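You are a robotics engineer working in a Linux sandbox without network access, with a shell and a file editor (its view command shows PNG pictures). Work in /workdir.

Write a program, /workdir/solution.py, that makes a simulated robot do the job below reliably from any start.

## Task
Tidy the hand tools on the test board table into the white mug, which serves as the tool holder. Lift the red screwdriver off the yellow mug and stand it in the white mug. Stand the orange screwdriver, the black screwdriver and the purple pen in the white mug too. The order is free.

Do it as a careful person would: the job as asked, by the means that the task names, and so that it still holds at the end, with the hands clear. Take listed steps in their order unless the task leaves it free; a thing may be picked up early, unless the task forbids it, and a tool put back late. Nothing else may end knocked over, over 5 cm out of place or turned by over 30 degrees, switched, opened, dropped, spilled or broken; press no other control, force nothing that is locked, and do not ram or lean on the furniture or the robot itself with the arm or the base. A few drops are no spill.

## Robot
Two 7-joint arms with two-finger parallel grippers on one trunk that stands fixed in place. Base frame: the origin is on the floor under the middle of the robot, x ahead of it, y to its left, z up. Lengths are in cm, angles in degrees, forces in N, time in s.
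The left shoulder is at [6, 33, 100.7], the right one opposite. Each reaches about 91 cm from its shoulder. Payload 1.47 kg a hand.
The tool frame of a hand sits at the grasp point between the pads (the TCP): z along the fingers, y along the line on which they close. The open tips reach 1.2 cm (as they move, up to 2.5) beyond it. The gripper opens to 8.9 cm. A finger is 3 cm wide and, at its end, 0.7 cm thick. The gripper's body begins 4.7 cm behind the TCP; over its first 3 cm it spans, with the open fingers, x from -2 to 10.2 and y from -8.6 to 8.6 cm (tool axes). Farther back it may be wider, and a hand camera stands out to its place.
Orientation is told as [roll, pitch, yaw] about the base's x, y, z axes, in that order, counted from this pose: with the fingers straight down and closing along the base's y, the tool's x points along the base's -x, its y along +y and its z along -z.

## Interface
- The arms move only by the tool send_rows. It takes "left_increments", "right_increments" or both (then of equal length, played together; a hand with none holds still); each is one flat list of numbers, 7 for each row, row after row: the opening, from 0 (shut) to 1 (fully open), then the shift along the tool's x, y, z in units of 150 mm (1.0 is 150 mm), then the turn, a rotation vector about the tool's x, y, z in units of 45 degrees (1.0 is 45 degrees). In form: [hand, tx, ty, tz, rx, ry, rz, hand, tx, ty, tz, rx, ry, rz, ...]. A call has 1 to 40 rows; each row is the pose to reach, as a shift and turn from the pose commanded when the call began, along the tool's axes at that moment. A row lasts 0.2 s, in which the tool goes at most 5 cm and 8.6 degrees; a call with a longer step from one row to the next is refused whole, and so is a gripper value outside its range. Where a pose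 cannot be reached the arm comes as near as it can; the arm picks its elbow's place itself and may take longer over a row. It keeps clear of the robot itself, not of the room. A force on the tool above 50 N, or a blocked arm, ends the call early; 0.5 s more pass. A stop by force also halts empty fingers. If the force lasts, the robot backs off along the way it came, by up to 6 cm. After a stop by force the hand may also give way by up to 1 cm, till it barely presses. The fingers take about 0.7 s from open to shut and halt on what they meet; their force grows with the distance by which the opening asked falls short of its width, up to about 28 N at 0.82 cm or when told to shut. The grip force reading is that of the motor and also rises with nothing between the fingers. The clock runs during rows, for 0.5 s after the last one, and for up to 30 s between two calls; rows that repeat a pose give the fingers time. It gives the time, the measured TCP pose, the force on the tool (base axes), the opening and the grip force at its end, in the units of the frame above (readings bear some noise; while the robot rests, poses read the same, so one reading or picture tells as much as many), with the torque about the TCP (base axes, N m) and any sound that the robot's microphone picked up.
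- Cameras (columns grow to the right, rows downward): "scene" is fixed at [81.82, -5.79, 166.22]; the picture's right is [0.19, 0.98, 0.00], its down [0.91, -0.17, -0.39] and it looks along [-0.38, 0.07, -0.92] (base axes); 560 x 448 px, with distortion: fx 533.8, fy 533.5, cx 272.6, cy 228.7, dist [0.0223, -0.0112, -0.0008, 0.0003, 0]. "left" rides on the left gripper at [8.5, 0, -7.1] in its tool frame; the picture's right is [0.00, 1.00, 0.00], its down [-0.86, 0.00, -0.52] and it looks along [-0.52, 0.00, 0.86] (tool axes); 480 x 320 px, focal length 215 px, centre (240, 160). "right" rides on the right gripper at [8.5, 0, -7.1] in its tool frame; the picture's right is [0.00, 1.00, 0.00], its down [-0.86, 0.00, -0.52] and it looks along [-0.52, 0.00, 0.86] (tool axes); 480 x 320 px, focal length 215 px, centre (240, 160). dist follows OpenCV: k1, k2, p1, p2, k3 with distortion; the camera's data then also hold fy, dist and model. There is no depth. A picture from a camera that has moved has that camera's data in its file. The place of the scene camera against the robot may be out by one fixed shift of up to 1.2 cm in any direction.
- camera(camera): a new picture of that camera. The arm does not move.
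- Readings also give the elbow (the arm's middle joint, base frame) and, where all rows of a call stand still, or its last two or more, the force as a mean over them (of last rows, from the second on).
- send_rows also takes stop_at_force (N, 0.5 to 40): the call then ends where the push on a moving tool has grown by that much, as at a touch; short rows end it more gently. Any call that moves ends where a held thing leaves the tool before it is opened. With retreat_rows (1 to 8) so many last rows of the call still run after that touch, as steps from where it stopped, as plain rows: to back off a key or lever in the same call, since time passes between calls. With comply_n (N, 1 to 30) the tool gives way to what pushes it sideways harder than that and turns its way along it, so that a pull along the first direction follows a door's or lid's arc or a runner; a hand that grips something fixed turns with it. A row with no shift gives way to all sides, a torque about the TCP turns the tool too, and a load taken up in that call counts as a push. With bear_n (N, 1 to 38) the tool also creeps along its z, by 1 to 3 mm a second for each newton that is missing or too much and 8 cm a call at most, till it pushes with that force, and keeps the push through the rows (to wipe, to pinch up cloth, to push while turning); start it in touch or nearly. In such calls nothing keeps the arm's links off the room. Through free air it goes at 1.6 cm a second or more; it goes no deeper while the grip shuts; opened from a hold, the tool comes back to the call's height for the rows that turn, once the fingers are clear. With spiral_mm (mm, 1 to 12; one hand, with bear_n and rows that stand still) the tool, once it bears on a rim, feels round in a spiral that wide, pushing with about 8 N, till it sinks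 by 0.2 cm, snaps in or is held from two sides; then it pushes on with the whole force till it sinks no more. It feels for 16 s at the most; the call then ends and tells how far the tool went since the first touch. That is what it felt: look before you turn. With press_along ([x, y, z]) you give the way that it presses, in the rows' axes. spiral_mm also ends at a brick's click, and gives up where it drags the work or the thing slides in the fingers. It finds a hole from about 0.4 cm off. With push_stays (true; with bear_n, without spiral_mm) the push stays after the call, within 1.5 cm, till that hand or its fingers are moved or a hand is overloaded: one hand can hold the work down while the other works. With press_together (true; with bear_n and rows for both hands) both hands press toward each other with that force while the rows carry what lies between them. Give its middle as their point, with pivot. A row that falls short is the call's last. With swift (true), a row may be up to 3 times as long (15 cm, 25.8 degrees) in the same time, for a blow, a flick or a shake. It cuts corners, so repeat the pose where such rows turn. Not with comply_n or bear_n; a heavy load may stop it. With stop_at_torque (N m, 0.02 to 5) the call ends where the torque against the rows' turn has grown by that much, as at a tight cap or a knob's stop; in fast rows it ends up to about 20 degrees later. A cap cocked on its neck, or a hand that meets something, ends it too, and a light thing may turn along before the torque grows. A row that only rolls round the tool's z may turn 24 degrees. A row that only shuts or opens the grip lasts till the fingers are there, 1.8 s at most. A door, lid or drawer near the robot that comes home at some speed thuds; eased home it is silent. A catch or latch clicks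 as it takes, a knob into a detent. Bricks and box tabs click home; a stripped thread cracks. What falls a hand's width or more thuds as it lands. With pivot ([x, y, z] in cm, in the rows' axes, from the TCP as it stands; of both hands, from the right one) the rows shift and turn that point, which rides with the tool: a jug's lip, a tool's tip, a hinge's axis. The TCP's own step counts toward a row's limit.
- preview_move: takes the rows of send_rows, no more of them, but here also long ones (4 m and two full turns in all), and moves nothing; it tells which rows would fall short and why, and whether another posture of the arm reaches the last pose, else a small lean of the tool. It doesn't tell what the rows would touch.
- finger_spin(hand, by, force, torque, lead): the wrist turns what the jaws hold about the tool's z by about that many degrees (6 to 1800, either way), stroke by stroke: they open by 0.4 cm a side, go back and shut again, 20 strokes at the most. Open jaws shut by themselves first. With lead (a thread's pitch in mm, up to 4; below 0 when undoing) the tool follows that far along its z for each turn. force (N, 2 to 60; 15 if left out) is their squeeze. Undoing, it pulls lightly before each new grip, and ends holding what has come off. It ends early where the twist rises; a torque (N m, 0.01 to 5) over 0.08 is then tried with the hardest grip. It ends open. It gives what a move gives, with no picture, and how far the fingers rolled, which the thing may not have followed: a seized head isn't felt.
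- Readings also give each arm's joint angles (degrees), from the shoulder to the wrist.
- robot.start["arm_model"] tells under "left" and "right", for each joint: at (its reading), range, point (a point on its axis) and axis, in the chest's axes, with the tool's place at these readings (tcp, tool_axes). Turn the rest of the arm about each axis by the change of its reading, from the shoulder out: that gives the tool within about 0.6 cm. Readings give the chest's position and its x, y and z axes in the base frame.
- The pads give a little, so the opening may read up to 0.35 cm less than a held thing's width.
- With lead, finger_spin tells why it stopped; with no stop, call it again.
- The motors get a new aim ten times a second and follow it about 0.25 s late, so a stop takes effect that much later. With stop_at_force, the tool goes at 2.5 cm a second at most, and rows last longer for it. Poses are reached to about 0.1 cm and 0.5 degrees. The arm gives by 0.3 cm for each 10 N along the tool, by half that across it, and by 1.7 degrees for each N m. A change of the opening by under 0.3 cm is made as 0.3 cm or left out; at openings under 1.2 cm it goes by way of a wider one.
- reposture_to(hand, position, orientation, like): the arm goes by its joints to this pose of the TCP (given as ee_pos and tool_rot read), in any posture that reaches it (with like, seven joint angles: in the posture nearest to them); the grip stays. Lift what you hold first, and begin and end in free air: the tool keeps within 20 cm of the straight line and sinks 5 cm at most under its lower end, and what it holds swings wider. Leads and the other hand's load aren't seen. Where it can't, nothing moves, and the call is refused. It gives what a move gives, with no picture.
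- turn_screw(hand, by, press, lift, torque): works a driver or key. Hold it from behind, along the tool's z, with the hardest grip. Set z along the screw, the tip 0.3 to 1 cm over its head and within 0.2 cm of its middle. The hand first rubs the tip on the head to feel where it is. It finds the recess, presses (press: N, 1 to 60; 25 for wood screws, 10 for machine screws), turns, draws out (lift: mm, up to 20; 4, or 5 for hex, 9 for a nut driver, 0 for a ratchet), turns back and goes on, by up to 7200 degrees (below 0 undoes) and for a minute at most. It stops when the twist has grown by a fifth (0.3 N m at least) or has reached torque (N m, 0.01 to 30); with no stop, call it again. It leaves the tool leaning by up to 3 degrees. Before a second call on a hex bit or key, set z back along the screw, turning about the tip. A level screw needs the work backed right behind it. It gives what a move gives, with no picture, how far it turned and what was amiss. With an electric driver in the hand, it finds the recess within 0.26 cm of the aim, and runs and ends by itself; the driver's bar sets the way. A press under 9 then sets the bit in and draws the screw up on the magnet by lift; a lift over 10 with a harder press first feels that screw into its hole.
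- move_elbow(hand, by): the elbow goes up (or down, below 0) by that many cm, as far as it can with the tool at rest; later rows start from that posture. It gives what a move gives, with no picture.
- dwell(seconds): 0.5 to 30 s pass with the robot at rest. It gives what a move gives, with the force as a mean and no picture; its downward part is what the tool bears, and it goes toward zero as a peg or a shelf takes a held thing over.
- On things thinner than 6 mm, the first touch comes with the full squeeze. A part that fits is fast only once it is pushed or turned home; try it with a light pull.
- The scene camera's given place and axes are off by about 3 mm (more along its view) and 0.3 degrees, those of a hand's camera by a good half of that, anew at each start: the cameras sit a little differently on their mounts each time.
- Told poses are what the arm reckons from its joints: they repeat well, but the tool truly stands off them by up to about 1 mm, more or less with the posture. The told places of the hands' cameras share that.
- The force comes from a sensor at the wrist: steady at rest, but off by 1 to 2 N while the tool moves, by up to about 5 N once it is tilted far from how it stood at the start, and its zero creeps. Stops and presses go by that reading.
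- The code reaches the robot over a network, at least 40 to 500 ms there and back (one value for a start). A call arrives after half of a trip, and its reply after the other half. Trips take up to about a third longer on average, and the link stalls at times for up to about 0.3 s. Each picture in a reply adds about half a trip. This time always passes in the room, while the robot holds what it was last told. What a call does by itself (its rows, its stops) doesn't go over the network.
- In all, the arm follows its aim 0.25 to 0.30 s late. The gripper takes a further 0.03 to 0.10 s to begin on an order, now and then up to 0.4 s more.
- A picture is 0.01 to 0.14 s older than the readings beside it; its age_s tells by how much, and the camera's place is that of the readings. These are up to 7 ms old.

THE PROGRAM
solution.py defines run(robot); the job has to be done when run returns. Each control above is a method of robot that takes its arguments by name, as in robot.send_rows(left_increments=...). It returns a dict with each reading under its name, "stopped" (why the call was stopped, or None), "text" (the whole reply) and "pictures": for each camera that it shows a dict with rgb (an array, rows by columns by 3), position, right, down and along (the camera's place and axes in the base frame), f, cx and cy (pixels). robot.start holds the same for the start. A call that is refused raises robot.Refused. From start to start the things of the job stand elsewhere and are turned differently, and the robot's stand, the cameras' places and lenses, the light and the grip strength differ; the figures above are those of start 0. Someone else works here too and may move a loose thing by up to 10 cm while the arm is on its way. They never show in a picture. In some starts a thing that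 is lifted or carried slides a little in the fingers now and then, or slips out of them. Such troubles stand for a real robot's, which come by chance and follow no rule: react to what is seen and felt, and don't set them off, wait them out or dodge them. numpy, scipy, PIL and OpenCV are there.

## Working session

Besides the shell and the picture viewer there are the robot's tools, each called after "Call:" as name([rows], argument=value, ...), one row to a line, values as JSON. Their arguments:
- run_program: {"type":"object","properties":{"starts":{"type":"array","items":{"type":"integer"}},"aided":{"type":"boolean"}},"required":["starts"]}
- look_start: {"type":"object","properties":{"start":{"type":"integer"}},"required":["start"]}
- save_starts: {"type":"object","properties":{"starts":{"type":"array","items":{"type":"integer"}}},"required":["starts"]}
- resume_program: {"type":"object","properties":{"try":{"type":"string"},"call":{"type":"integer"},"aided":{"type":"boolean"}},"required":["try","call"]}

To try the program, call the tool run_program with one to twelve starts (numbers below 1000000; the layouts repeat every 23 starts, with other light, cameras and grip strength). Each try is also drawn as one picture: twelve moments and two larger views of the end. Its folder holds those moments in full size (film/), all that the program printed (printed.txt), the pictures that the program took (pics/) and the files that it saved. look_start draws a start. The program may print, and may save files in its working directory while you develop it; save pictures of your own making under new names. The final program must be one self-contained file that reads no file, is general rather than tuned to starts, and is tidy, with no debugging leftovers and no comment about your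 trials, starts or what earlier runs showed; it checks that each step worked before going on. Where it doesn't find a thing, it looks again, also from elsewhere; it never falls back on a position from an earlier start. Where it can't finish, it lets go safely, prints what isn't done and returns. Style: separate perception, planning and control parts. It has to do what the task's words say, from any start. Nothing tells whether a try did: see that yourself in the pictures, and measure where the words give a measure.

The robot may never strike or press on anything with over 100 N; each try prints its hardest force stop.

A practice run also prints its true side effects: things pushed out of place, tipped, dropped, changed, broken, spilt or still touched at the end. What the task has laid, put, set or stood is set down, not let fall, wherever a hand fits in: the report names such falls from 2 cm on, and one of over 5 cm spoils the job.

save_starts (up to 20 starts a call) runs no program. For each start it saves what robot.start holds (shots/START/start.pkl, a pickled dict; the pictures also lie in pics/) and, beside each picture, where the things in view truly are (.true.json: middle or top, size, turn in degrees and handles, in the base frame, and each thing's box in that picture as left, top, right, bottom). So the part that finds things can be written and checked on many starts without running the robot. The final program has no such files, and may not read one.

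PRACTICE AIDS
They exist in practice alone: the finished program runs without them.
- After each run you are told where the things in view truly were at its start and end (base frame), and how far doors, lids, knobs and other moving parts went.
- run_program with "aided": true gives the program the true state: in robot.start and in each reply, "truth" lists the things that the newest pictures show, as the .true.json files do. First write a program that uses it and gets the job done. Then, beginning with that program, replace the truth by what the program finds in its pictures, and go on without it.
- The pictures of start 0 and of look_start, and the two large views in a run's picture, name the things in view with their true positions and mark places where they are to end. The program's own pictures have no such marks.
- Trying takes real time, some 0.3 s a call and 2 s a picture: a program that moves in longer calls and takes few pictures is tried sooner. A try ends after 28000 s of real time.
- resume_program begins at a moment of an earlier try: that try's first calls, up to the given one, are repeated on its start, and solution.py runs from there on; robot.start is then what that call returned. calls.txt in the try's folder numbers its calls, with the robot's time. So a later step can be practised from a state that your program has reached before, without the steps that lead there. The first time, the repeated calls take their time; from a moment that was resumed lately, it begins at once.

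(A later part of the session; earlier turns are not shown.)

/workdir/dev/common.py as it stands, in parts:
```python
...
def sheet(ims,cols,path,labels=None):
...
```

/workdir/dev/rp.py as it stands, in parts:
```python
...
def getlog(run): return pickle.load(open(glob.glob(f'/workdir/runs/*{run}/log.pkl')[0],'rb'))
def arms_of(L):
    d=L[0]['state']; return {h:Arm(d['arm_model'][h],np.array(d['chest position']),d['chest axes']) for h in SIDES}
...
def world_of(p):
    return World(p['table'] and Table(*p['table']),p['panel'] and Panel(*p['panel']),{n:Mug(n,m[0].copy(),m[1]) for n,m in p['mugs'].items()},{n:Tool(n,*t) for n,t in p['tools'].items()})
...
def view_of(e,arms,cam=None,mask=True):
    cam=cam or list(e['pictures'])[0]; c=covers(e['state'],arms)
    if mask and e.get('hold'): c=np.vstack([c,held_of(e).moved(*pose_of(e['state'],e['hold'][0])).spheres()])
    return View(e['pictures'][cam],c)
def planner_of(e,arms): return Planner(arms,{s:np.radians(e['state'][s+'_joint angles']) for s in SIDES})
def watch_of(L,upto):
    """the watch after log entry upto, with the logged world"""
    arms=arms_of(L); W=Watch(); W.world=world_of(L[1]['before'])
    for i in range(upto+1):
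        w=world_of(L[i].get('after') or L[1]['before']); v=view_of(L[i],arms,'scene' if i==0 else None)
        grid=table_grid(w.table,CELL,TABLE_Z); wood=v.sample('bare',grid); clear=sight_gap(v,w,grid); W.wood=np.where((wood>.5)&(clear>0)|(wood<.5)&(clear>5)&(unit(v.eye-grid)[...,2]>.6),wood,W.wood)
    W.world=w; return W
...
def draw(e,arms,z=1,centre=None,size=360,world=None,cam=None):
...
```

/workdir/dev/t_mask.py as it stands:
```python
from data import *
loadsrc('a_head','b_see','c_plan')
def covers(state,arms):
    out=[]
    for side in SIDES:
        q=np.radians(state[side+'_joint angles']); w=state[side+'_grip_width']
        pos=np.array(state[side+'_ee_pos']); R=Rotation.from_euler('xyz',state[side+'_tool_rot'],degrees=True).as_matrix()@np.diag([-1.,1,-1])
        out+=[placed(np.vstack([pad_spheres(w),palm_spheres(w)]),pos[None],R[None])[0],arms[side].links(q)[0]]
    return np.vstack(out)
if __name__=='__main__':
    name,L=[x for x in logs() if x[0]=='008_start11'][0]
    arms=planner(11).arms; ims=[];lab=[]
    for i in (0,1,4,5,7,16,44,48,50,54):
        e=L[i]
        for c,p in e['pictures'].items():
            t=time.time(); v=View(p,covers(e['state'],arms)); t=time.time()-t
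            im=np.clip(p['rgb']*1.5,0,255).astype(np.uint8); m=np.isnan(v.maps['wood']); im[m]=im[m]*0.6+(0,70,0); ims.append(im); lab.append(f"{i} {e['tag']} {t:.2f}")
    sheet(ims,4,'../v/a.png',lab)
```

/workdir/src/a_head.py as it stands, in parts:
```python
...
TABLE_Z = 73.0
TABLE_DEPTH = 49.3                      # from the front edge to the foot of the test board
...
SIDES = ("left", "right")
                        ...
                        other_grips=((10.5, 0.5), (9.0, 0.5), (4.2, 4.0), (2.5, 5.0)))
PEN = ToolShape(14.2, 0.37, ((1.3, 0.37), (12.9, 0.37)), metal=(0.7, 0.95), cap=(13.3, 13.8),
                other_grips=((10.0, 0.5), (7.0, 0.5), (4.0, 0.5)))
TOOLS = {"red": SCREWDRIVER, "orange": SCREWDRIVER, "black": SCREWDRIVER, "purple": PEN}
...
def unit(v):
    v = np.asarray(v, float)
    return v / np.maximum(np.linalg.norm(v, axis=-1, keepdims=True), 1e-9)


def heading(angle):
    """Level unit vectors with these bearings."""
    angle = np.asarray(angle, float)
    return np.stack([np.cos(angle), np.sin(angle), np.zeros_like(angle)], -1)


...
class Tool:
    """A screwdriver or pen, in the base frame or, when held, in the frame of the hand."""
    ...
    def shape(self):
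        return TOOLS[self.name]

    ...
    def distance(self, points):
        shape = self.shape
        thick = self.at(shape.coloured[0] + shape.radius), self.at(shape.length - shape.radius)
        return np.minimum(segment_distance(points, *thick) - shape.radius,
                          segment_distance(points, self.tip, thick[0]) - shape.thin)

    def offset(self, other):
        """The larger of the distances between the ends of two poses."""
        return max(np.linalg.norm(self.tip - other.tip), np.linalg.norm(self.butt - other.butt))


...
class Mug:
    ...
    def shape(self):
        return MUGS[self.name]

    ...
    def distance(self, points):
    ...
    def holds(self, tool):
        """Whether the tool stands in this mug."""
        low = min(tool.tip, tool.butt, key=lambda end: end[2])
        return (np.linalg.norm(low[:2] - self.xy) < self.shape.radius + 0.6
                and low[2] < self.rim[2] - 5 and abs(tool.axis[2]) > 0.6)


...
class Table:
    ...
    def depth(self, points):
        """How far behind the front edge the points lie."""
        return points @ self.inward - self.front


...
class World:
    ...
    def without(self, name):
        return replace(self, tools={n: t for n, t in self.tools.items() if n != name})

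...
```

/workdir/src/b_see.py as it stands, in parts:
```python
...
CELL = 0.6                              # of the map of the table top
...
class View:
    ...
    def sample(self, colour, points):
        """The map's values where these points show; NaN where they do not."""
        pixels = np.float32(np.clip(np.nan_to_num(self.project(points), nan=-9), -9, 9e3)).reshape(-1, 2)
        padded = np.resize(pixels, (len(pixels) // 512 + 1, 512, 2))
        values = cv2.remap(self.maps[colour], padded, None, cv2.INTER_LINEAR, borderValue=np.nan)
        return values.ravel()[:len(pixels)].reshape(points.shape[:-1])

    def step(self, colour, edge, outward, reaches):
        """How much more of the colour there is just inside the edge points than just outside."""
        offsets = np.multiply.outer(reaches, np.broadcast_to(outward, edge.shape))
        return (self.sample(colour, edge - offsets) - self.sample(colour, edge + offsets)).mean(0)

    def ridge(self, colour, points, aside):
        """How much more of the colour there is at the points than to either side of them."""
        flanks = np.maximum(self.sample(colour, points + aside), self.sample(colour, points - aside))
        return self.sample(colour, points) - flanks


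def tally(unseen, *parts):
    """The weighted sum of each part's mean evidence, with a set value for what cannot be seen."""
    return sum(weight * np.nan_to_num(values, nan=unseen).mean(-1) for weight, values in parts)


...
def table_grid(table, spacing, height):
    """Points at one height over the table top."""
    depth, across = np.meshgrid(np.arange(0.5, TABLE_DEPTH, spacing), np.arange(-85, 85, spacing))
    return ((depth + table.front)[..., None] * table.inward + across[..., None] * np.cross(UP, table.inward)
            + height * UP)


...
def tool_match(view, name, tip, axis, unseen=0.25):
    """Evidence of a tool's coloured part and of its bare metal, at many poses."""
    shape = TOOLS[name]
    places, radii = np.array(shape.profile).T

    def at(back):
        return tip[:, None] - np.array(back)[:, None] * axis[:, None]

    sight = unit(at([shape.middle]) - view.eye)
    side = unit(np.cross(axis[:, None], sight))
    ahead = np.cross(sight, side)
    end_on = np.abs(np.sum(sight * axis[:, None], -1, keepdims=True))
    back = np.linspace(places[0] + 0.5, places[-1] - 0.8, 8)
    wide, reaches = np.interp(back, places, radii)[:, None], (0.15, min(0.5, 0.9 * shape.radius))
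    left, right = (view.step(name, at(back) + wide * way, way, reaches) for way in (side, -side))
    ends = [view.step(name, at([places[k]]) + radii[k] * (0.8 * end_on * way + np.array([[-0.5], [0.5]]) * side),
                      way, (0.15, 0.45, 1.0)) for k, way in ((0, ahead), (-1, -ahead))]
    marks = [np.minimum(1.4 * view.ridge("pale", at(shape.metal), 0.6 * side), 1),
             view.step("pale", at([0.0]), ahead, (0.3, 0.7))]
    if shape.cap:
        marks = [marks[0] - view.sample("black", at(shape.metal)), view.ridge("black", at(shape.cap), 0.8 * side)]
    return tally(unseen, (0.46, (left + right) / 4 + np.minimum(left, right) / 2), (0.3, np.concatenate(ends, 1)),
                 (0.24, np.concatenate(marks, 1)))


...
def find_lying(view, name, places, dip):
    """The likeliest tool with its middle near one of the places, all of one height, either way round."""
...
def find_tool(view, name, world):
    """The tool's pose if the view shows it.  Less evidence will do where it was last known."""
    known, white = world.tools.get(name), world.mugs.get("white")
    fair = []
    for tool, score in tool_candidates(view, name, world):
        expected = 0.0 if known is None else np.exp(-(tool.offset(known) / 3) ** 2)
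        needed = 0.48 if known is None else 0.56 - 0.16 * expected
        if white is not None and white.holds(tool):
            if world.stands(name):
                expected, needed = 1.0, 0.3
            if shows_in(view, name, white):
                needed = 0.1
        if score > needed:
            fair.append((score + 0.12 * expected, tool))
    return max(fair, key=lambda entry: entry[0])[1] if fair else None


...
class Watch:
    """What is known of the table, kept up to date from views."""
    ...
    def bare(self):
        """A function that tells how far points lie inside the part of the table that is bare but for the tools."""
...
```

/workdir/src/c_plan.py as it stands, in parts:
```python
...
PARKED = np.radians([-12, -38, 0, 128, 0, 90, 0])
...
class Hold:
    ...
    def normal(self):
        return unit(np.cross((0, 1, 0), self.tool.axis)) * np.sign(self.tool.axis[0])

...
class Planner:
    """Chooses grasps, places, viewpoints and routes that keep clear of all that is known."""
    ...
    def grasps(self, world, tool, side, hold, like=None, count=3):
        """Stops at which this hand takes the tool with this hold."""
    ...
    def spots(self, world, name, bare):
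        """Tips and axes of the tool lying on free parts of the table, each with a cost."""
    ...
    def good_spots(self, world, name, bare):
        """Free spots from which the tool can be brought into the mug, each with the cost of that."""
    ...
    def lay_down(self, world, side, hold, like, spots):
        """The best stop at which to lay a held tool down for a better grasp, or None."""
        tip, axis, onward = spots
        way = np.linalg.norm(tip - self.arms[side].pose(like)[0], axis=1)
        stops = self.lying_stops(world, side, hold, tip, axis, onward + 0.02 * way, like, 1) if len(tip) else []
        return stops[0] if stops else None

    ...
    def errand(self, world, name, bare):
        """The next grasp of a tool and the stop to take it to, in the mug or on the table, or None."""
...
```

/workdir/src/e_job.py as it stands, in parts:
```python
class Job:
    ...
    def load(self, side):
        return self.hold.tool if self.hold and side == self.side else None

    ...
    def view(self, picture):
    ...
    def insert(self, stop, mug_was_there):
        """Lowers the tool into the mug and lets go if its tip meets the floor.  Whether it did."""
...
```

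View /workdir/v/a.png

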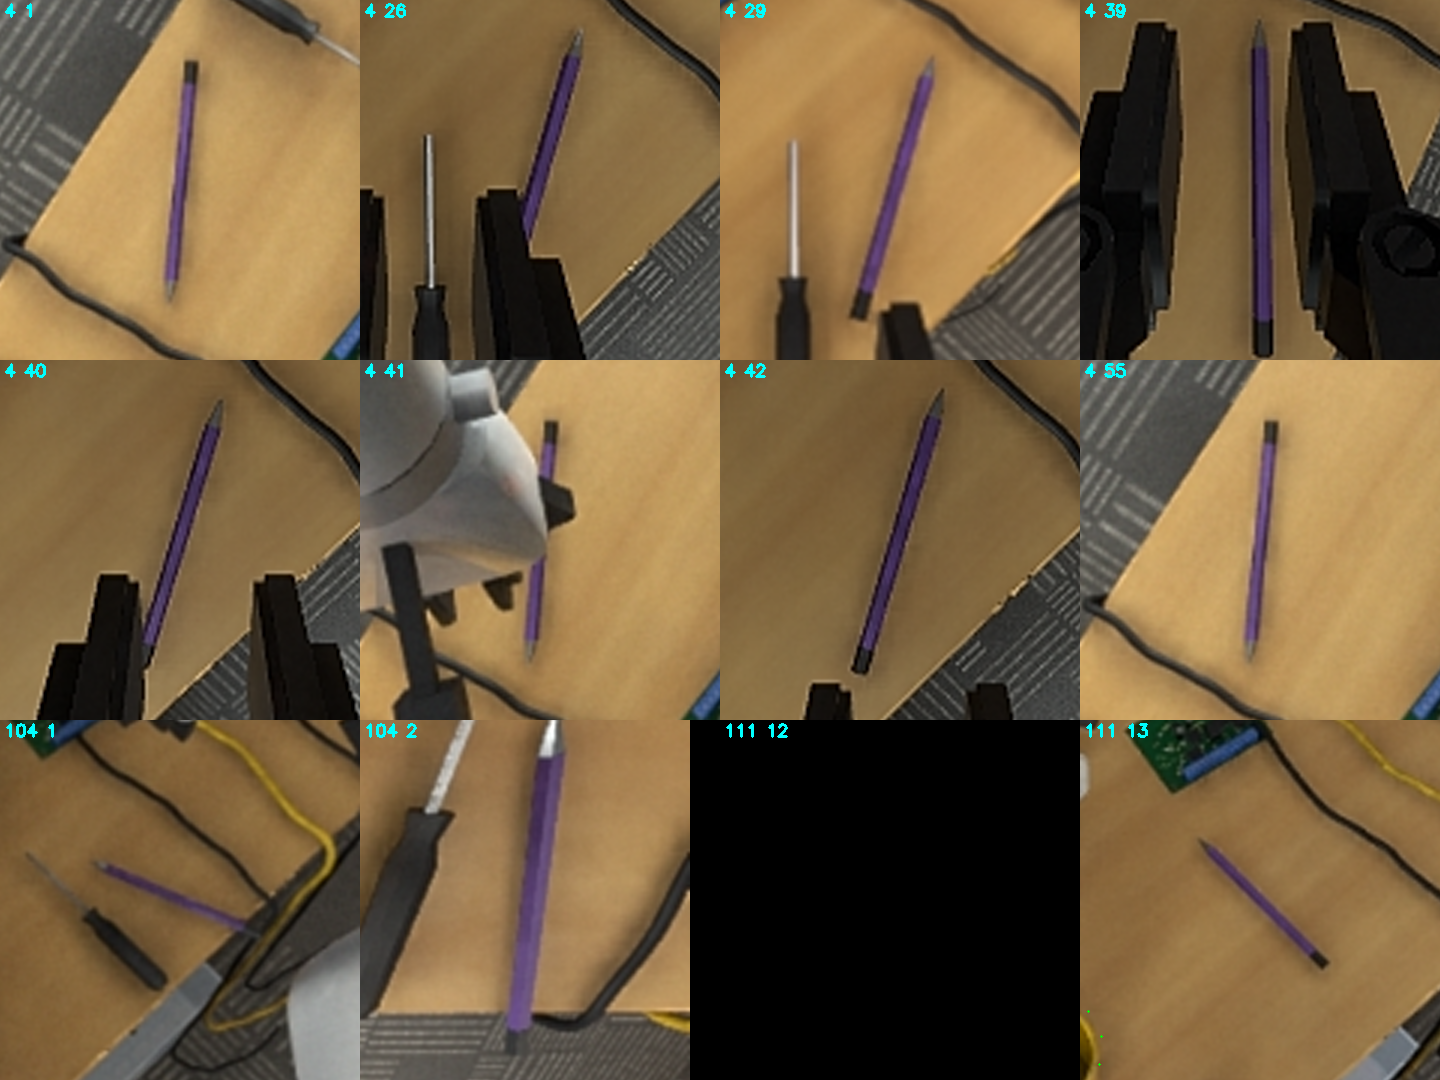

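```bash
cd /workdir/dev; cat > t_pen.py <<'E'
from rp import *
from multiprocessing import Pool
def feats(v,t):
    side=unit(np.cross(t.axis,unit(t.at(7.)-v.eye))); f=[]
    for tool in (t,Tool('purple',t.butt,-t.axis)):
        at=lambda b:tool.at(np.array(b))[None]
        pale=np.minimum(1.4*v.ridge('pale',at(PEN.metal),.6*side),1); blk=v.sample('black',at(PEN.metal)); cap=v.ridge('black',at(PEN.cap),.8*side)
        def wide(back,off,m): return np.concatenate([v.sample(m,at(back)+s*off*side)-v.sample(m,at(back)+s*.8*side) for s in(-1,1)],1)
        row=[pale,blk,cap]
        for m in('black','light','wood'): row+=[wide((.15,.35,.55),.25,m),wide((13.65,13.85,14.05),.25,m)]
        f.append([np.nanmean(x) if np.isfinite(x).any() else np.nan for x in row])
    return f
def one(run):
    L=getlog(run); arms=arms_of(L); out=[]
    k=next((i for i,e in enumerate(L) if e.get('hold') and e['hold'][1]=='purple' or i and 'purple' not in e['before']['tools'] and i>3),len(L))
    ref=world_of(L[k-1]['after']).tools['purple']
    if ref.tip[2]>75 or abs(ref.axis[2])>.3: return out
    for i in range(0,k):
        e=L[i]
        if i and 'after' not in e: continue
        w=world_of(e['after'] if i else L[1]['before'])
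        for cam in e['pictures']:
            v=view_of(e,arms,cam)
            c=[(s,t) for t,s in find_lying(v,'purple',table_grid(w.table,.4,TABLE_Z+.37).reshape(-1,3),0.)]
            good=[(s,t) for s,t in c if t.offset(ref)<2.5]; bad=[(s,t) for s,t in c if Tool('purple',t.butt,-t.axis).offset(ref)<3]
            if good and bad and max(good[0][0],bad[0][0])>.45: out.append((run,i,cam,good[0][0],bad[0][0],feats(v,good[0][1])[0],feats(v,bad[0][1])[0]))
    return out
if __name__=='__main__':
    cv2.setNumThreads(1)
    runs=[f.split('/')[-2] for f in sorted(glob.glob('/workdir/runs/0*/log.pkl')) if f.split('/')[-2][:3] in('009','010','012')]
    with Pool(2) as P: R=sum(P.map(one,runs),[])
    pickle.dump(R,open('/tmp/pen.pkl','wb'))
    for sc in(1,0):
        m=np.array([r[3]-r[4] for r in R if (r[2]=='scene')==sc]); print(sc,len(m),np.percentile(m,[0,2,5,10,25,50]),(m<0).sum(),(m<.05).sum())
E
export OMP_NUM_THREADS=1; time python t_pen.py; python - <<'E'
import pickle,numpy as np
np.set_printoptions(precision=2,suppress=True,linewidth=170)
R=pickle.load(open('/tmp/pen.pkl','rb'))
for sc in(1,0):
    G=np.array([r[5] for r in R if (r[2]=='scene')==sc]);B=np.array([r[6] for r in R if (r[2]=='scene')==sc])
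    print('good',np.nanmean(G,0),np.nanstd(G,0));print('bad ',np.nanmean(B,0),np.nanstd(B,0))
    d=G-B;print('d/s ',np.nanmean(d,0)/np.nanstd(d,0))
for r in R:
    if r[3]-r[4]<.03: print(r[:3],np.array(r[3:5]),np.array(r[5]),np.array(r[6]))
E
```

```text
1 136 [-0.03  0.    0.07  0.1   0.12  0.15] 3 7
0 243 [-0.04 -0.03 -0.01  0.01  0.07  0.1 ] 16 50
good [ 0.61  0.36  0.94  0.03  0.53 -0.1  -0.76 -0.08 -0.13] [0.18 0.11 0.09 0.03 0.12 0.06 0.08 0.1  0.09]
bad  [ 0.6   0.97  0.29  0.5   0.03 -0.75 -0.1  -0.12 -0.09] [0.21 0.04 0.09 0.13 0.03 0.08 0.06 0.09 0.11]
d/s  [ 0.04 -4.7   5.23 -3.74  4.36  6.06 -6.13  0.41 -0.36]
good [ 0.82  0.41  0.84  0.05  0.6  -0.08 -0.7  -0.13 -0.31] [0.21 0.18 0.25 0.06 0.25 0.07 0.24 0.16 0.23]
bad  [ 0.75  0.87  0.4   0.59  0.06 -0.68 -0.07 -0.31 -0.16] [0.34 0.2  0.15 0.26 0.06 0.25 0.09 0.23 0.18]
d/s  [ 0.21 -1.83  1.57 -1.89  1.95  2.3  -2.46  0.58 -0.48]
('009_start46', 3, 'right') [0.85 0.82] [ 0.9   0.73  0.78  0.01  0.69 -0.08 -0.51  0.01 -0.67] [ 1.    0.79  0.54  0.68  0.02 -0.51 -0.09 -0.66  0.  ]
('009_start46', 17, 'right') [0.62 0.66] [ 0.57  0.49   nan  0.     nan -0.07   nan  0.01   nan] [  nan   nan  0.42   nan  0.02   nan -0.1    nan -0.01]
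('009_start46', 18, 'right') [0.81 0.84] [ 0.88  0.71   nan  0.    0.9  -0.05 -0.7   0.03 -0.68] [  nan  0.92  0.47  0.89  0.   -0.7  -0.05 -0.69  0.03]
('009_start46', 19, 'right') [0.55 0.52] [ 0.98  0.52   nan  0.05   nan -0.13   nan -0.08   nan] [  nan   nan  0.54   nan  0.07   nan -0.14   nan -0.1 ]
('009_start57', 2, 'right') [0.58 0.55] [ 0.96  0.29   nan  0.08   nan -0.06   nan -0.17   nan] [  nan   nan  0.49   nan  0.05   nan -0.03   nan -0.27]
('009_start57', 10, 'right') [0.51 0.49] [ 0.89  0.23   nan  0.05   nan -0.05   nan -0.15   nan] [  nan   nan  0.45   nan  0.01   nan -0.03   nan -0.14]
('009_start61', 17, 'right') [0.63 0.61] [ 0.95  0.42   nan  0.     nan -0.2    nan  0.02   nan] [  nan   nan  0.4    nan  0.     nan -0.21   nan  0.02]
('010_start100', 14, 'right') [0.6  0.58] [ 0.96  0.34   nan  0.1    nan -0.09   nan -0.27   nan] [  nan   nan  0.39   nan  0.11   nan -0.09   nan -0.34]
('010_start100', 21, 'right') [0.6  0.58] [ 0.96  0.35   nan  0.12   nan -0.1    nan -0.27   nan] [  nan   nan  0.41   nan  0.13   nan -0.11   nan -0.33]
('010_start104', 0, 'scene') [0.51 0.54] [ 0.63  0.45   nan  0.11   nan -0.03   nan -0.29   nan] [  nan   nan  0.43   nan  0.17   nan -0.03   nan -0.41]
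('010_start104', 1, 'scene') [0.57 0.56] [ 0.6   0.41   nan  0.06   nan -0.05   nan -0.18   nan] [  nan   nan  0.38   nan  0.11   nan -0.04   nan -0.3 ]
('010_start104', 6, 'scene') [0.54 0.53] [ 0.53  0.35   nan  0.04   nan -0.07   nan -0.12   nan] [  nan   nan  0.33   nan  0.09   nan -0.06   nan -0.26]
('010_start104', 13, 'scene') [0.51 0.52] [ 0.55  0.34   nan  0.03   nan -0.09   nan -0.08   nan] [  nan   nan  0.32   nan  0.08   nan -0.08   nan -0.22]
('010_start104', 15, 'scene') [0.58 0.56] [ 0.56  0.38   nan  0.05   nan -0.04   nan -0.15   nan] [  nan   nan  0.36   nan  0.11   nan -0.02   nan -0.31]
('010_start104', 20, 'scene') [0.51 0.5 ] [ 0.54  0.32   nan  0.02   nan -0.08   nan -0.04   nan] [  nan   nan  0.32   nan  0.08   nan -0.07   nan -0.22]
('010_start109', 2, 'right') [0.72 0.72] [ 0.98  0.57 -0.29  0.01 -0.09 -0.09  0.12 -0.05 -0.05] [ 0.24  0.58  0.52 -0.09  0.01  0.12 -0.09 -0.05 -0.06]
('010_start109', 3, 'right') [0.73 0.74] [ 1.    0.55 -0.32  0.07 -0.16 -0.11  0.22 -0.15 -0.04] [ 0.17  0.51  0.57 -0.15  0.05  0.2  -0.09 -0.04 -0.12]
('010_start109', 10, 'left') [0.53 0.52] [ 1.    0.41   nan  0.04   nan -0.1    nan -0.08   nan] [  nan   nan  0.49   nan  0.04   nan -0.11   nan -0.1 ]
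('010_start109', 16, 'left') [0.48 0.47] [ 0.55  0.27   nan  0.     nan -0.08   nan  0.01   nan] [  nan   nan  0.24   nan  0.     nan -0.09   nan  0.  ]
('010_start109', 17, 'left') [0.54 0.55] [ 0.89  0.58   nan  0.     nan -0.07   nan  0.01   nan] [  nan   nan  0.39   nan  0.     nan -0.07   nan  0.01]
('010_start111', 0, 'left') [0.62 0.6 ] [ 0.7   0.42   nan  0.     nan -0.05   nan  0.03   nan] [  nan   nan  0.4    nan  0.02   nan -0.08   nan -0.01]
('010_start111', 7, 'right') [0.52 0.52] [ 0.84  0.39   nan  0.11   nan -0.08   nan -0.22   nan] [  nan   nan  0.4    nan  0.14   nan -0.08   nan -0.28]
('010_start111', 14, 'right') [0.56 0.55] [ 0.86  0.31   nan  0.08   nan -0.1    nan -0.19   nan] [  nan   nan  0.37   nan  0.14   nan -0.04   nan -0.36]
('012_start0', 4, 'left') [0.55 0.55] [ 0.93  0.44   nan  0.07   nan -0.15   nan -0.13   nan] [  nan   nan  0.47   nan  0.08   nan -0.15   nan -0.15]
('012_start0', 18, 'left') [0.45 0.48] [ 0.13  0.3    nan  0.07   nan -0.06   nan -0.07   nan] [  nan   nan  0.07   nan  0.05   nan  0.04   nan -0.21]
('012_start0', 22, 'left') [0.56 0.54] [ 0.95  0.34   nan  0.11   nan -0.13   nan -0.2    nan] [  nan   nan  0.38   nan  0.11   nan -0.11   nan -0.21]
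('012_start0', 28, 'right') [0.45 0.45] [ 1.    0.59   nan  0.     nan -0.11   nan  0.01   nan] [  nan   nan  0.62   nan  0.     nan -0.1    nan  0.02]
('012_start0', 29, 'right') [0.49 0.49] [ 0.96  0.47   nan  0.08   nan -0.11   nan -0.17   nan] [  nan   nan  0.46   nan  0.07   nan -0.1    nan -0.17]
('012_start0', 32, 'right') [0.51 0.49] [ 1.    0.58   nan  0.     nan -0.12   nan  0.01   nan] [  nan   nan  0.62   nan  0.     nan -0.11   nan  0.01]
('012_start0', 36, 'right') [0.58 0.57] [ 0.68  0.39   nan  0.07  0.17 -0.12 -0.46 -0.28 -0.07] [  nan  0.78  0.28  0.34  0.03 -0.59 -0.08 -0.2  -0.22]
('012_start0', 39, 'right') [0.5  0.52] [ 0.8   0.48   nan  0.02  0.15 -0.12 -0.6  -0.03 -0.  ] [  nan   nan  0.4   0.15  0.03 -0.59 -0.12 -0.   -0.03]
('012_start10', 6, 'right') [0.82 0.81] [ 0.85  0.45  0.93  0.07  0.22 -0.11 -0.27 -0.14 -0.18] [ 1.    0.89  0.45  0.52  0.08 -0.45 -0.11 -0.37 -0.15]
('012_start10', 21, 'right') [0.45 0.45] [ 0.85  0.51   nan  0.06   nan -0.07   nan -0.13   nan] [  nan   nan  0.4    nan  0.04   nan -0.06   nan -0.08]
('012_start10', 23, 'scene') [0.53 0.56] [ 0.51  0.47   nan  0.     nan -0.13   nan  0.01   nan] [  nan   nan  0.31   nan  0.     nan -0.14   nan  0.01]
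('012_start10', 24, 'left') [0.63 0.64] [ 0.44  0.29   nan  0.     nan -0.11   nan  0.02   nan] [  nan   nan  0.28   nan  0.     nan -0.13   nan  0.02]
('012_start10', 25, 'left') [0.81 0.85] [ 0.91  0.71   nan  0.    0.98 -0.1  -0.76  0.02 -0.83] [  nan  0.96  0.53  0.98  0.   -0.77 -0.1  -0.87  0.02]
('012_start14', 9, 'left') [0.48 0.45] [ 0.86  0.23   nan  0.14   nan -0.03   nan -0.37   nan] [  nan   nan  0.36   nan  0.24   nan -0.03   nan -0.52]
('012_start14', 18, 'left') [0.49 0.47] [ 0.86  0.19   nan  0.09   nan -0.04   nan -0.26   nan] [  nan   nan  0.32   nan  0.26   nan -0.02   nan -0.55]
('012_start3', 20, 'right') [0.61 0.59] [ 1.    0.34   nan  0.09   nan -0.08   nan -0.17   nan] [  nan   nan  0.47   nan  0.08   nan -0.06   nan -0.2 ]
('012_start3', 21, 'right') [0.71 0.71] [ 0.64  0.61  1.    0.02   nan -0.07   nan -0.03   nan] [  nan   nan  0.5    nan  0.03   nan -0.09   nan -0.04]
('012_start3', 23, 'left') [0.58 0.62] [ 0.48  0.45   nan  0.     nan -0.1    nan  0.01   nan] [  nan   nan  0.38   nan  0.     nan -0.12   nan  0.  ]
('012_start4', 10, 'right') [0.79 0.77] [ 0.85  0.56  0.94  0.03  1.   -0.1  -1.55 -0.09 -0.03] [ 1.    0.94  0.54  0.98  0.03 -1.54 -0.09 -0.01 -0.13]
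('012_start4', 26, 'right') [0.59 0.6 ] [ 0.91  0.51   nan  0.04   nan -0.12   nan -0.07   nan] [  nan   nan  0.45   nan  0.04   nan -0.13   nan -0.08]
('012_start4', 29, 'left') [0.75 0.76] [ 0.85  0.47   nan  0.06  0.67 -0.07 -0.79 -0.17 -0.15] [  nan  1.    0.43  0.66  0.07 -0.79 -0.07 -0.15 -0.19]
('012_start4', 40, 'right') [0.63 0.65] [ 0.92  0.56   nan  0.06   nan -0.12   nan -0.07   nan] [  nan   nan  0.52   nan  0.05   nan -0.12   nan -0.07]
('012_start6', 23, 'right') [0.42 0.45] [ 1.    0.63   nan  0.05   nan -0.14   nan -0.04   nan] [  nan   nan  0.65   nan  0.     nan -0.1    nan  0.01]
('012_start6', 27, 'right') [0.54 0.53] [ 1.    0.27   nan  0.04   nan -0.12   nan -0.05   nan] [  nan   nan  0.55   nan  0.07   nan -0.12   nan -0.16]
('012_start6', 31, 'right') [0.47 0.49] [ 1.    0.53   nan  0.1    nan -0.17   nan -0.12   nan] [  nan   nan  0.59   nan  0.06   nan -0.15   nan -0.09]
real	1m26.802s
user	2m18.030s
sys	0m1.168s
```

```bash
cd /workdir; python - <<'E'
p='src/b_see.py'; s=open(p).read()
old=s[s.index('    if shape.cap:\n'):s.index('    return tally(unseen, (0.46')]
s=s.replace(old,'''    if shape.cap:                       # a pen's point may look as dark as its cap, but is not as blunt
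        point, cap = (sum(view.step("black", at(end) + 0.52 * way, way, (0.27,)) for way in (side, -side)) / 2
                      for end in ((0.2, 0.45), shape.cap))
        marks = np.clip([0.5 * marks[0] + 0.15 - 3 * point, 2.5 * cap - 0.6], -1, 1)
''')
s=s.replace('''        expected = 0.0 if known is None else np.exp(-(tool.offset(known) / 3) ** 2)
''','''        expected = 0.0
        if known is not None:
            reverse = Tool(name, known.butt, -known.axis)
            expected = max(share * np.exp(-(tool.offset(way) / 3) ** 2) for way, share in ((known, 1), (reverse, 0.6)))
''')
open(p,'w').write(s)
p='src/a_head.py'; s=open(p).read()
s=s.replace('cap=(13.3, 13.8)','cap=(13.55, 13.9)')
open(p,'w').write(s)
E
cd dev; cp /tmp/pen.pkl /tmp/pen0.pkl; export OMP_NUM_THREADS=1; python t_pen.py; python - <<'E'
import pickle,numpy as np
np.set_printoptions(precision=2,suppress=True,linewidth=170)
R=pickle.load(open('/tmp/pen.pkl','rb')); R0={r[:3]:r for r in pickle.load(open('/tmp/pen0.pkl','rb'))}
print(len(R),len(R0),np.percentile([r[3]-R0[r[:3]][3] for r in R if r[:3] in R0],[0,5,25,50,75,95]))
for r in R:
    if r[3]-r[4]<.03: print(r[:3],np.array(r[3:5]))
E
```

```text
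1 136 [0.01 0.06 0.09 0.15 0.2  0.23] 0 3
0 230 [-0.1  -0.02  0.02  0.06  0.11  0.2 ] 8 21
366 379 [-0.12 -0.07 -0.01  0.01  0.03  0.05]
('009_start61', 0, 'right') [0.54 0.55]
('009_start61', 0, 'left') [0.67 0.64]
('009_start61', 17, 'right') [0.61 0.61]
('010_start102', 22, 'scene') [0.5  0.49]
('010_start104', 0, 'scene') [0.51 0.49]
('010_start104', 0, 'right') [0.71 0.69]
('010_start104', 3, 'right') [0.74 0.74]
('010_start104', 4, 'right') [0.46 0.43]
('010_start104', 18, 'right') [0.53 0.61]
('010_start109', 2, 'right') [0.67 0.71]
('010_start109', 3, 'right') [0.67 0.78]
('010_start109', 4, 'right') [0.57 0.56]
('012_start14', 6, 'left') [0.46 0.43]
('012_start14', 18, 'left') [0.45 0.47]
('012_start14', 29, 'left') [0.39 0.46]
('012_start4', 11, 'right') [0.65 0.65]
```

```bash
cd /workdir; python - <<'E'
p='src/b_see.py'; s=open(p).read()
old=s[s.index('    if shape.cap:  '):s.index('    return tally(unseen, (0.46')]
s=s.replace(old,'''    if shape.cap:                       # a pen's point may look as dark as its cap, but is not as blunt
        inner, outer = (np.array([[view.sample("black", at(end) + reach * way) for way in (side, -side)]
                                  for end in ((0.2, 0.45), shape.cap)]) for reach in (0.25, 0.8))
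        point, cap = np.where(outer < 0.35, inner - outer, np.nan)
        marks = np.clip([*(0.5 * marks[0] + 0.15 - 3 * point), *(2.5 * cap - 0.6)], -1, 1)
''')
open(p,'w').write(s)
E
cd dev; export OMP_NUM_THREADS=1; python t_pen.py; python - <<'E'
import pickle,numpy as np
np.set_printoptions(precision=2,suppress=True,linewidth=170)
R=pickle.load(open('/tmp/pen.pkl','rb')); R0={r[:3]:r for r in pickle.load(open('/tmp/pen0.pkl','rb'))}
print(len(R),len(R0),np.percentile([r[3]-R0[r[:3]][3] for r in R if r[:3] in R0],[0,5,25,50,75,95]))
for r in R:
    if r[3]-r[4]<.03: print(r[:3],np.array(r[3:5]))
E
```

```text
1 136 [0.02 0.08 0.1  0.16 0.2  0.22] 0 1
0 241 [-0.08 -0.    0.03  0.06  0.11  0.19] 5 23
377 379 [-0.12 -0.07 -0.01  0.01  0.03  0.05]
('009_start61', 0, 'right') [0.54 0.55]
('009_start61', 0, 'left') [0.67 0.64]
('009_start61', 17, 'right') [0.62 0.59]
('010_start104', 0, 'scene') [0.51 0.49]
('010_start104', 4, 'right') [0.46 0.43]
('010_start104', 14, 'right') [0.71 0.7 ]
('010_start104', 18, 'right') [0.53 0.61]
('010_start104', 21, 'right') [0.75 0.73]
('010_start109', 4, 'right') [0.57 0.56]
('010_start109', 7, 'right') [0.56 0.57]
('012_start0', 18, 'left') [0.49 0.49]
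('012_start14', 6, 'left') [0.46 0.43]
('012_start14', 18, 'left') [0.45 0.47]
('012_start14', 29, 'left') [0.39 0.46]
```

```bash
cd /workdir/dev; cat > /tmp/a.py <<'E'
import sys; sys.path.insert(0,'/workdir/dev')
from rp import *
ims=[]
for run,i,n in (('012_start4',41,'purple'),('012_start10',45,'black')):
    L=getlog(run); arms=arms_of(L); L2=[e for e in L[:i+1]]
    for e in L2[2:]: e.setdefault('after',e['before'])
    W=watch_of(L2,i); w=W.world; P=planner_of(L[i],arms); bare=W.bare(); t=w.tools[n]
    print(run,t.tip,t.butt,w.mugs['white'])
    print('spots',len(P.spots(w,n,bare)[0]),'good',len(P.good_spots(w,n,bare)[0]))
    G=[g for side,h in product(SIDES,P.holds(t,True)) for g in P.grasps(w,t,side,h,count=1)]
    sp=P.good_spots(w,n,bare)
    for g in sorted(G,key=lambda g:g.cost)[:10]:
        a=g.hold.tool.axis; r=P.lay_down(w,g.side,g.hold,g.above,sp)
        print(g.side,round(np.degrees(np.arctan2(a[2],a[0]))),g.hold.tool.tip,round(g.cost,1),r and round(r.cost,1))
    grid=table_grid(w.table,CELL,TABLE_Z); b=bare(grid); im=np.uint8(np.clip(b*30,0,255))[...,None].repeat(3,2); im[...,0]=np.maximum(im[...,0],(W.wood>.5)*80)
    ims+=[cv2.resize(im.transpose(1,0,2),None,fx=2,fy=2),draw(L[i+2],arms,world=w)]
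sheet(ims,2,'/workdir/v/a.png')
E
python /tmp/a.py
```

```text
012_start4 [ 70.6  -16.95  73.37] [ 84.2  -21.02  73.37] Mug(name='white', xy=array([71.08, 15.05]), handle=np.float64(0.13962634015954636))
spots 193 good 32
right -160 [-4.86  0.    0.99] 2.9 None
right -160 [-7.68  0.   -0.04] 3.0 None
right -160 [-10.5    0.    -1.06] 3.1 None
right -140 [-10.99   0.    -5.82] 3.3 None
right -160 [-13.01   0.    -1.97] 3.3 None
right -140 [-8.95  0.   -4.1 ] 3.8 None
right -14 [4.83 0.   1.39] 3.8 None
right -140 [-6.65  0.   -2.17] 3.9 None
right 180 [-4.    0.    2.23] 3.9 None
right -140 [-4.35  0.   -0.25] 3.9 None
012_start10 [92.04  3.01 73.9 ] [77.38 -0.19 73.9 ] Mug(name='white', xy=array([74.28,  4.06]), handle=np.float64(3.420845333908886))
spots 280 good 45
```

View /workdir/v/a.png

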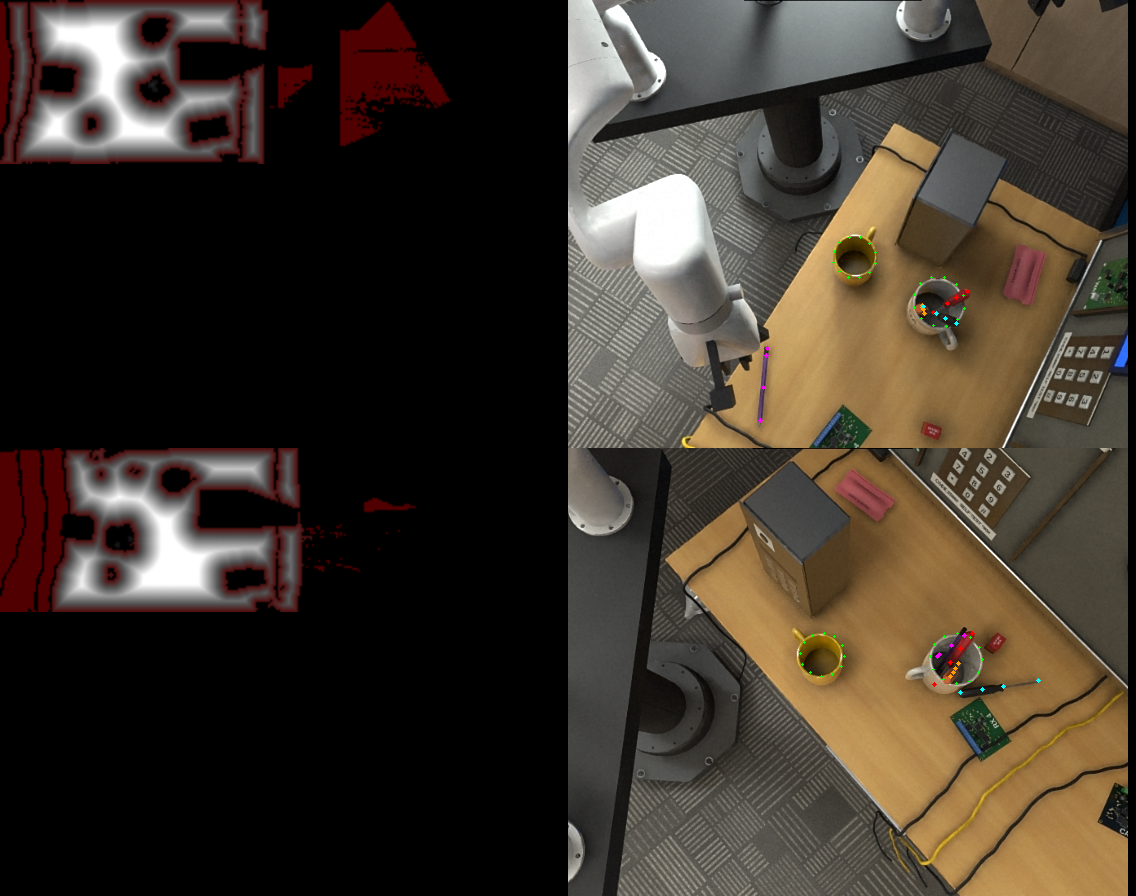

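```bash
cd /workdir/dev; cat > t_drop.py <<'E'
from rp import *
from multiprocessing import Pool
import copy as cp, time
def _plain(w):
    return dict(mugs={n:(m.xy.copy(),m.handle) for n,m in w.mugs.items()},tools={n:(t.tip.copy(),t.axis.copy()) for n,t in w.tools.items()},
                panel=w.panel and (w.panel.xy.copy(),w.panel.yaw),table=w.table and (w.table.inward,w.table.front))
def cases():
    """one logged run per layout: its world late in the job, with one tool dropped at random"""
    seen=set(); out=[]
    for f in sorted(glob.glob('/workdir/runs/0*/log.pkl'))[::-1]:
        run=f.split('/')[-2]; lay=int(run.split('start')[1])%23
        if run[:3]<'009' or lay in seen: continue
        seen.add(lay); L=getlog(run)
        for e in L[2:]: e.setdefault('after',e['before'])
        W=watch_of(L,len(L)-1); w0=world_of(L[1]['after']); rng=np.random.default_rng(lay)
        for k in range(12):
            w=cp.deepcopy(W.world); n=list(TOOLS)[k%4]
            for m in list(TOOLS)[k%4+1:]: w.tools[m]=w0.tools[m]
            for _ in range(300):
                a=rng.uniform(); mid=a*w0.tools[n].at(8.)+(1-a)*w.mugs['white'].floor+rng.normal(0,7,3); mid[2]=TABLE_Z+TOOLS[n].radius
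                ax=heading(rng.uniform(0,7)); t=Tool(n,mid+8*ax,ax); pts=t.at(np.linspace(0,14.5,16))
                if min(x.distance(pts).min() for x in [w.panel,*w.mugs.values(),*w.without(n).tools.values()])>1.0 and w.table.depth(mid)>2 and w.table.depth(pts).max()<TABLE_DEPTH-1 and np.linalg.norm(mid[:2]-w.mugs['white'].xy)>5: break
            w.tools[n]=t; out.append((run,k,n,_plain(w),W.wood,{kk:L[0]['state'][kk] for kk in('arm_model','chest position','chest axes')}))
    return out
def setup(c):
    run,k,n,p,wood,st=c; W=Watch(); W.world=world_of(p); W.wood=wood
    return W,Planner(arms_of([dict(state=st)]),{s:PARKED for s in SIDES})
def one(c):
    run,k,n=c[:3]; W,P=setup(c); w=W.world; log=''; t0=time.time()
    for _ in range(5):
        r=P.errand(w,n,W.bare())
        if not r:
            G=[g for side,h in product(SIDES,P.holds(w.tools[n],True)) for g in P.grasps(w,w.tools[n],side,h,count=1)]
            log+=f'FAIL grasps {len(G)}'; break
        g,p=r
        if w.mugs['white'].holds(p.tool): log+='in'; break
        w.tools[n]=p.tool; log+='~'
    else: log+='FAIL loop'
    return f'{run} {k} {n} {log} {time.time()-t0:.0f}s'
if __name__=='__main__':
    cv2.setNumThreads(1)
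    import os
    if not os.path.exists('/tmp/drops.pkl'): pickle.dump(cases(),open('/tmp/drops.pkl','wb'))
    C=pickle.load(open('/tmp/drops.pkl','rb'))
    if len(sys.argv)>1: F=[tuple(l.split()[:2]) for l in open(sys.argv[1]) if 'FAIL' in l]; C=[c for c in C if (c[0],str(c[1])) in F]
    with Pool(2) as P:
        for o in P.imap(one,C): print(o,flush=True)
E
export OMP_NUM_THREADS=1; time python t_drop.py > /tmp/drop0.txt; wc -l /tmp/drop0.txt; grep FAIL /tmp/drop0.txt; awk '{print $4}' /tmp/drop0.txt | sort | uniq -c
```

```text
192 /tmp/drop0.txt
012_start6 2 black FAIL grasps 0 2s
012_start6 5 orange FAIL grasps 0 2s
012_start6 10 black FAIL grasps 0 1s
012_start6 11 purple FAIL grasps 0 2s
012_start4 3 purple FAIL grasps 0 1s
012_start4 4 red FAIL grasps 0 1s
012_start4 7 purple FAIL grasps 0 1s
012_start4 8 red FAIL grasps 0 1s
012_start4 9 orange FAIL grasps 1 1s
012_start4 10 black FAIL grasps 9 1s
012_start3 0 red FAIL grasps 0 1s
012_start3 5 orange FAIL grasps 0 1s
012_start3 10 black FAIL grasps 0 1s
012_start14 0 red FAIL grasps 0 1s
012_start14 10 black FAIL grasps 0 1s
012_start10 4 red FAIL grasps 0 1s
012_start10 6 black FAIL grasps 0 1s
012_start10 8 red FAIL grasps 0 1s
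012_start0 0 red FAIL grasps 0 1s
012_start0 1 orange FAIL grasps 0 1s
012_start0 3 purple FAIL grasps 0 1s
012_start0 4 red FAIL grasps 0 1s
012_start0 6 black FAIL grasps 0 1s
012_start0 8 red FAIL grasps 0 1s
012_start0 10 black FAIL grasps 0 1s
010_start117 0 red FAIL grasps 0 1s
010_start111 2 black FAIL grasps 0 1s
010_start111 8 red FAIL grasps 0 1s
010_start109 0 red FAIL grasps 0 1s
010_start109 7 purple FAIL grasps 0 1s
010_start109 8 red FAIL grasps 0 1s
010_start108 0 red FAIL grasps 0 1s
010_start108 8 red FAIL grasps 0 1s
010_start100 3 purple FAIL grasps 0 1s
010_start100 7 purple FAIL grasps 0 1s
010_start100 9 orange FAIL grasps 0 1s
010_start100 11 purple FAIL grasps 0 1s
009_start61 4 red FAIL grasps 0 1s
009_start61 6 black FAIL grasps 0 1s
009_start61 9 orange FAIL grasps 0 1s
009_start57 8 red FAIL grasps 0 1s
009_start55 9 orange FAIL grasps 0 1s
     42 FAIL
     77 in
     73 ~in
real	3m29.826s
user	5m5.276s
sys	0m6.688s
```

```bash
cd /workdir/dev; cat > t_fail.py <<'E'
from t_drop import *
def sketch(w,n,extra=()):
    c=w.tools[n].at(8.)
    X,Y=np.meshgrid(np.arange(-17,17,.16)+c[0],np.arange(-17,17,.16)+c[1],indexing='ij'); im=np.zeros((*X.shape,3),np.uint8)
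    G=lambda z:np.stack([X,Y,np.full_like(X,z)],-1)
    im[(w.table.depth(G(73))>0)&(w.table.depth(G(73))<TABLE_DEPTH)]=(90,60,30)
    im[w.panel.distance(G(80))<=0]=128
    for m in w.mugs.values(): im[m.distance(G(79))<0.08]=(255,255,255*(m.name=='white'))
    for m,t in w.tools.items(): im[t.distance(G(73.7))<0.1]=COL[m]
    px=lambda p:tuple(((p[:2]-c[:2]+17)/.16)[::-1].astype(int))
    for a,b in extra: cv2.arrowedLine(im,px(a),px(b),(0,255,0),1)
    im[-1]=im[:,-1]=255
    return im
if __name__=='__main__':
    C=pickle.load(open('/tmp/drops.pkl','rb')); F=[tuple(l.split()[:2]) for l in open(sys.argv[1]) if 'FAIL' in l]; C=[c for c in C if (c[0],str(c[1])) in F]
    sheet([sketch(world_of(c[3]),c[2]) for c in C],8,'/workdir/v/a.png',[f'{c[0][9:]}.{c[1]} {c[2][0]} {world_of(c[3]).tools[c[2]].at(8.)[:2].round().astype(int)}' for c in C])
E
python t_fail.py /tmp/drop0.txt
```

```text
(no output)
```

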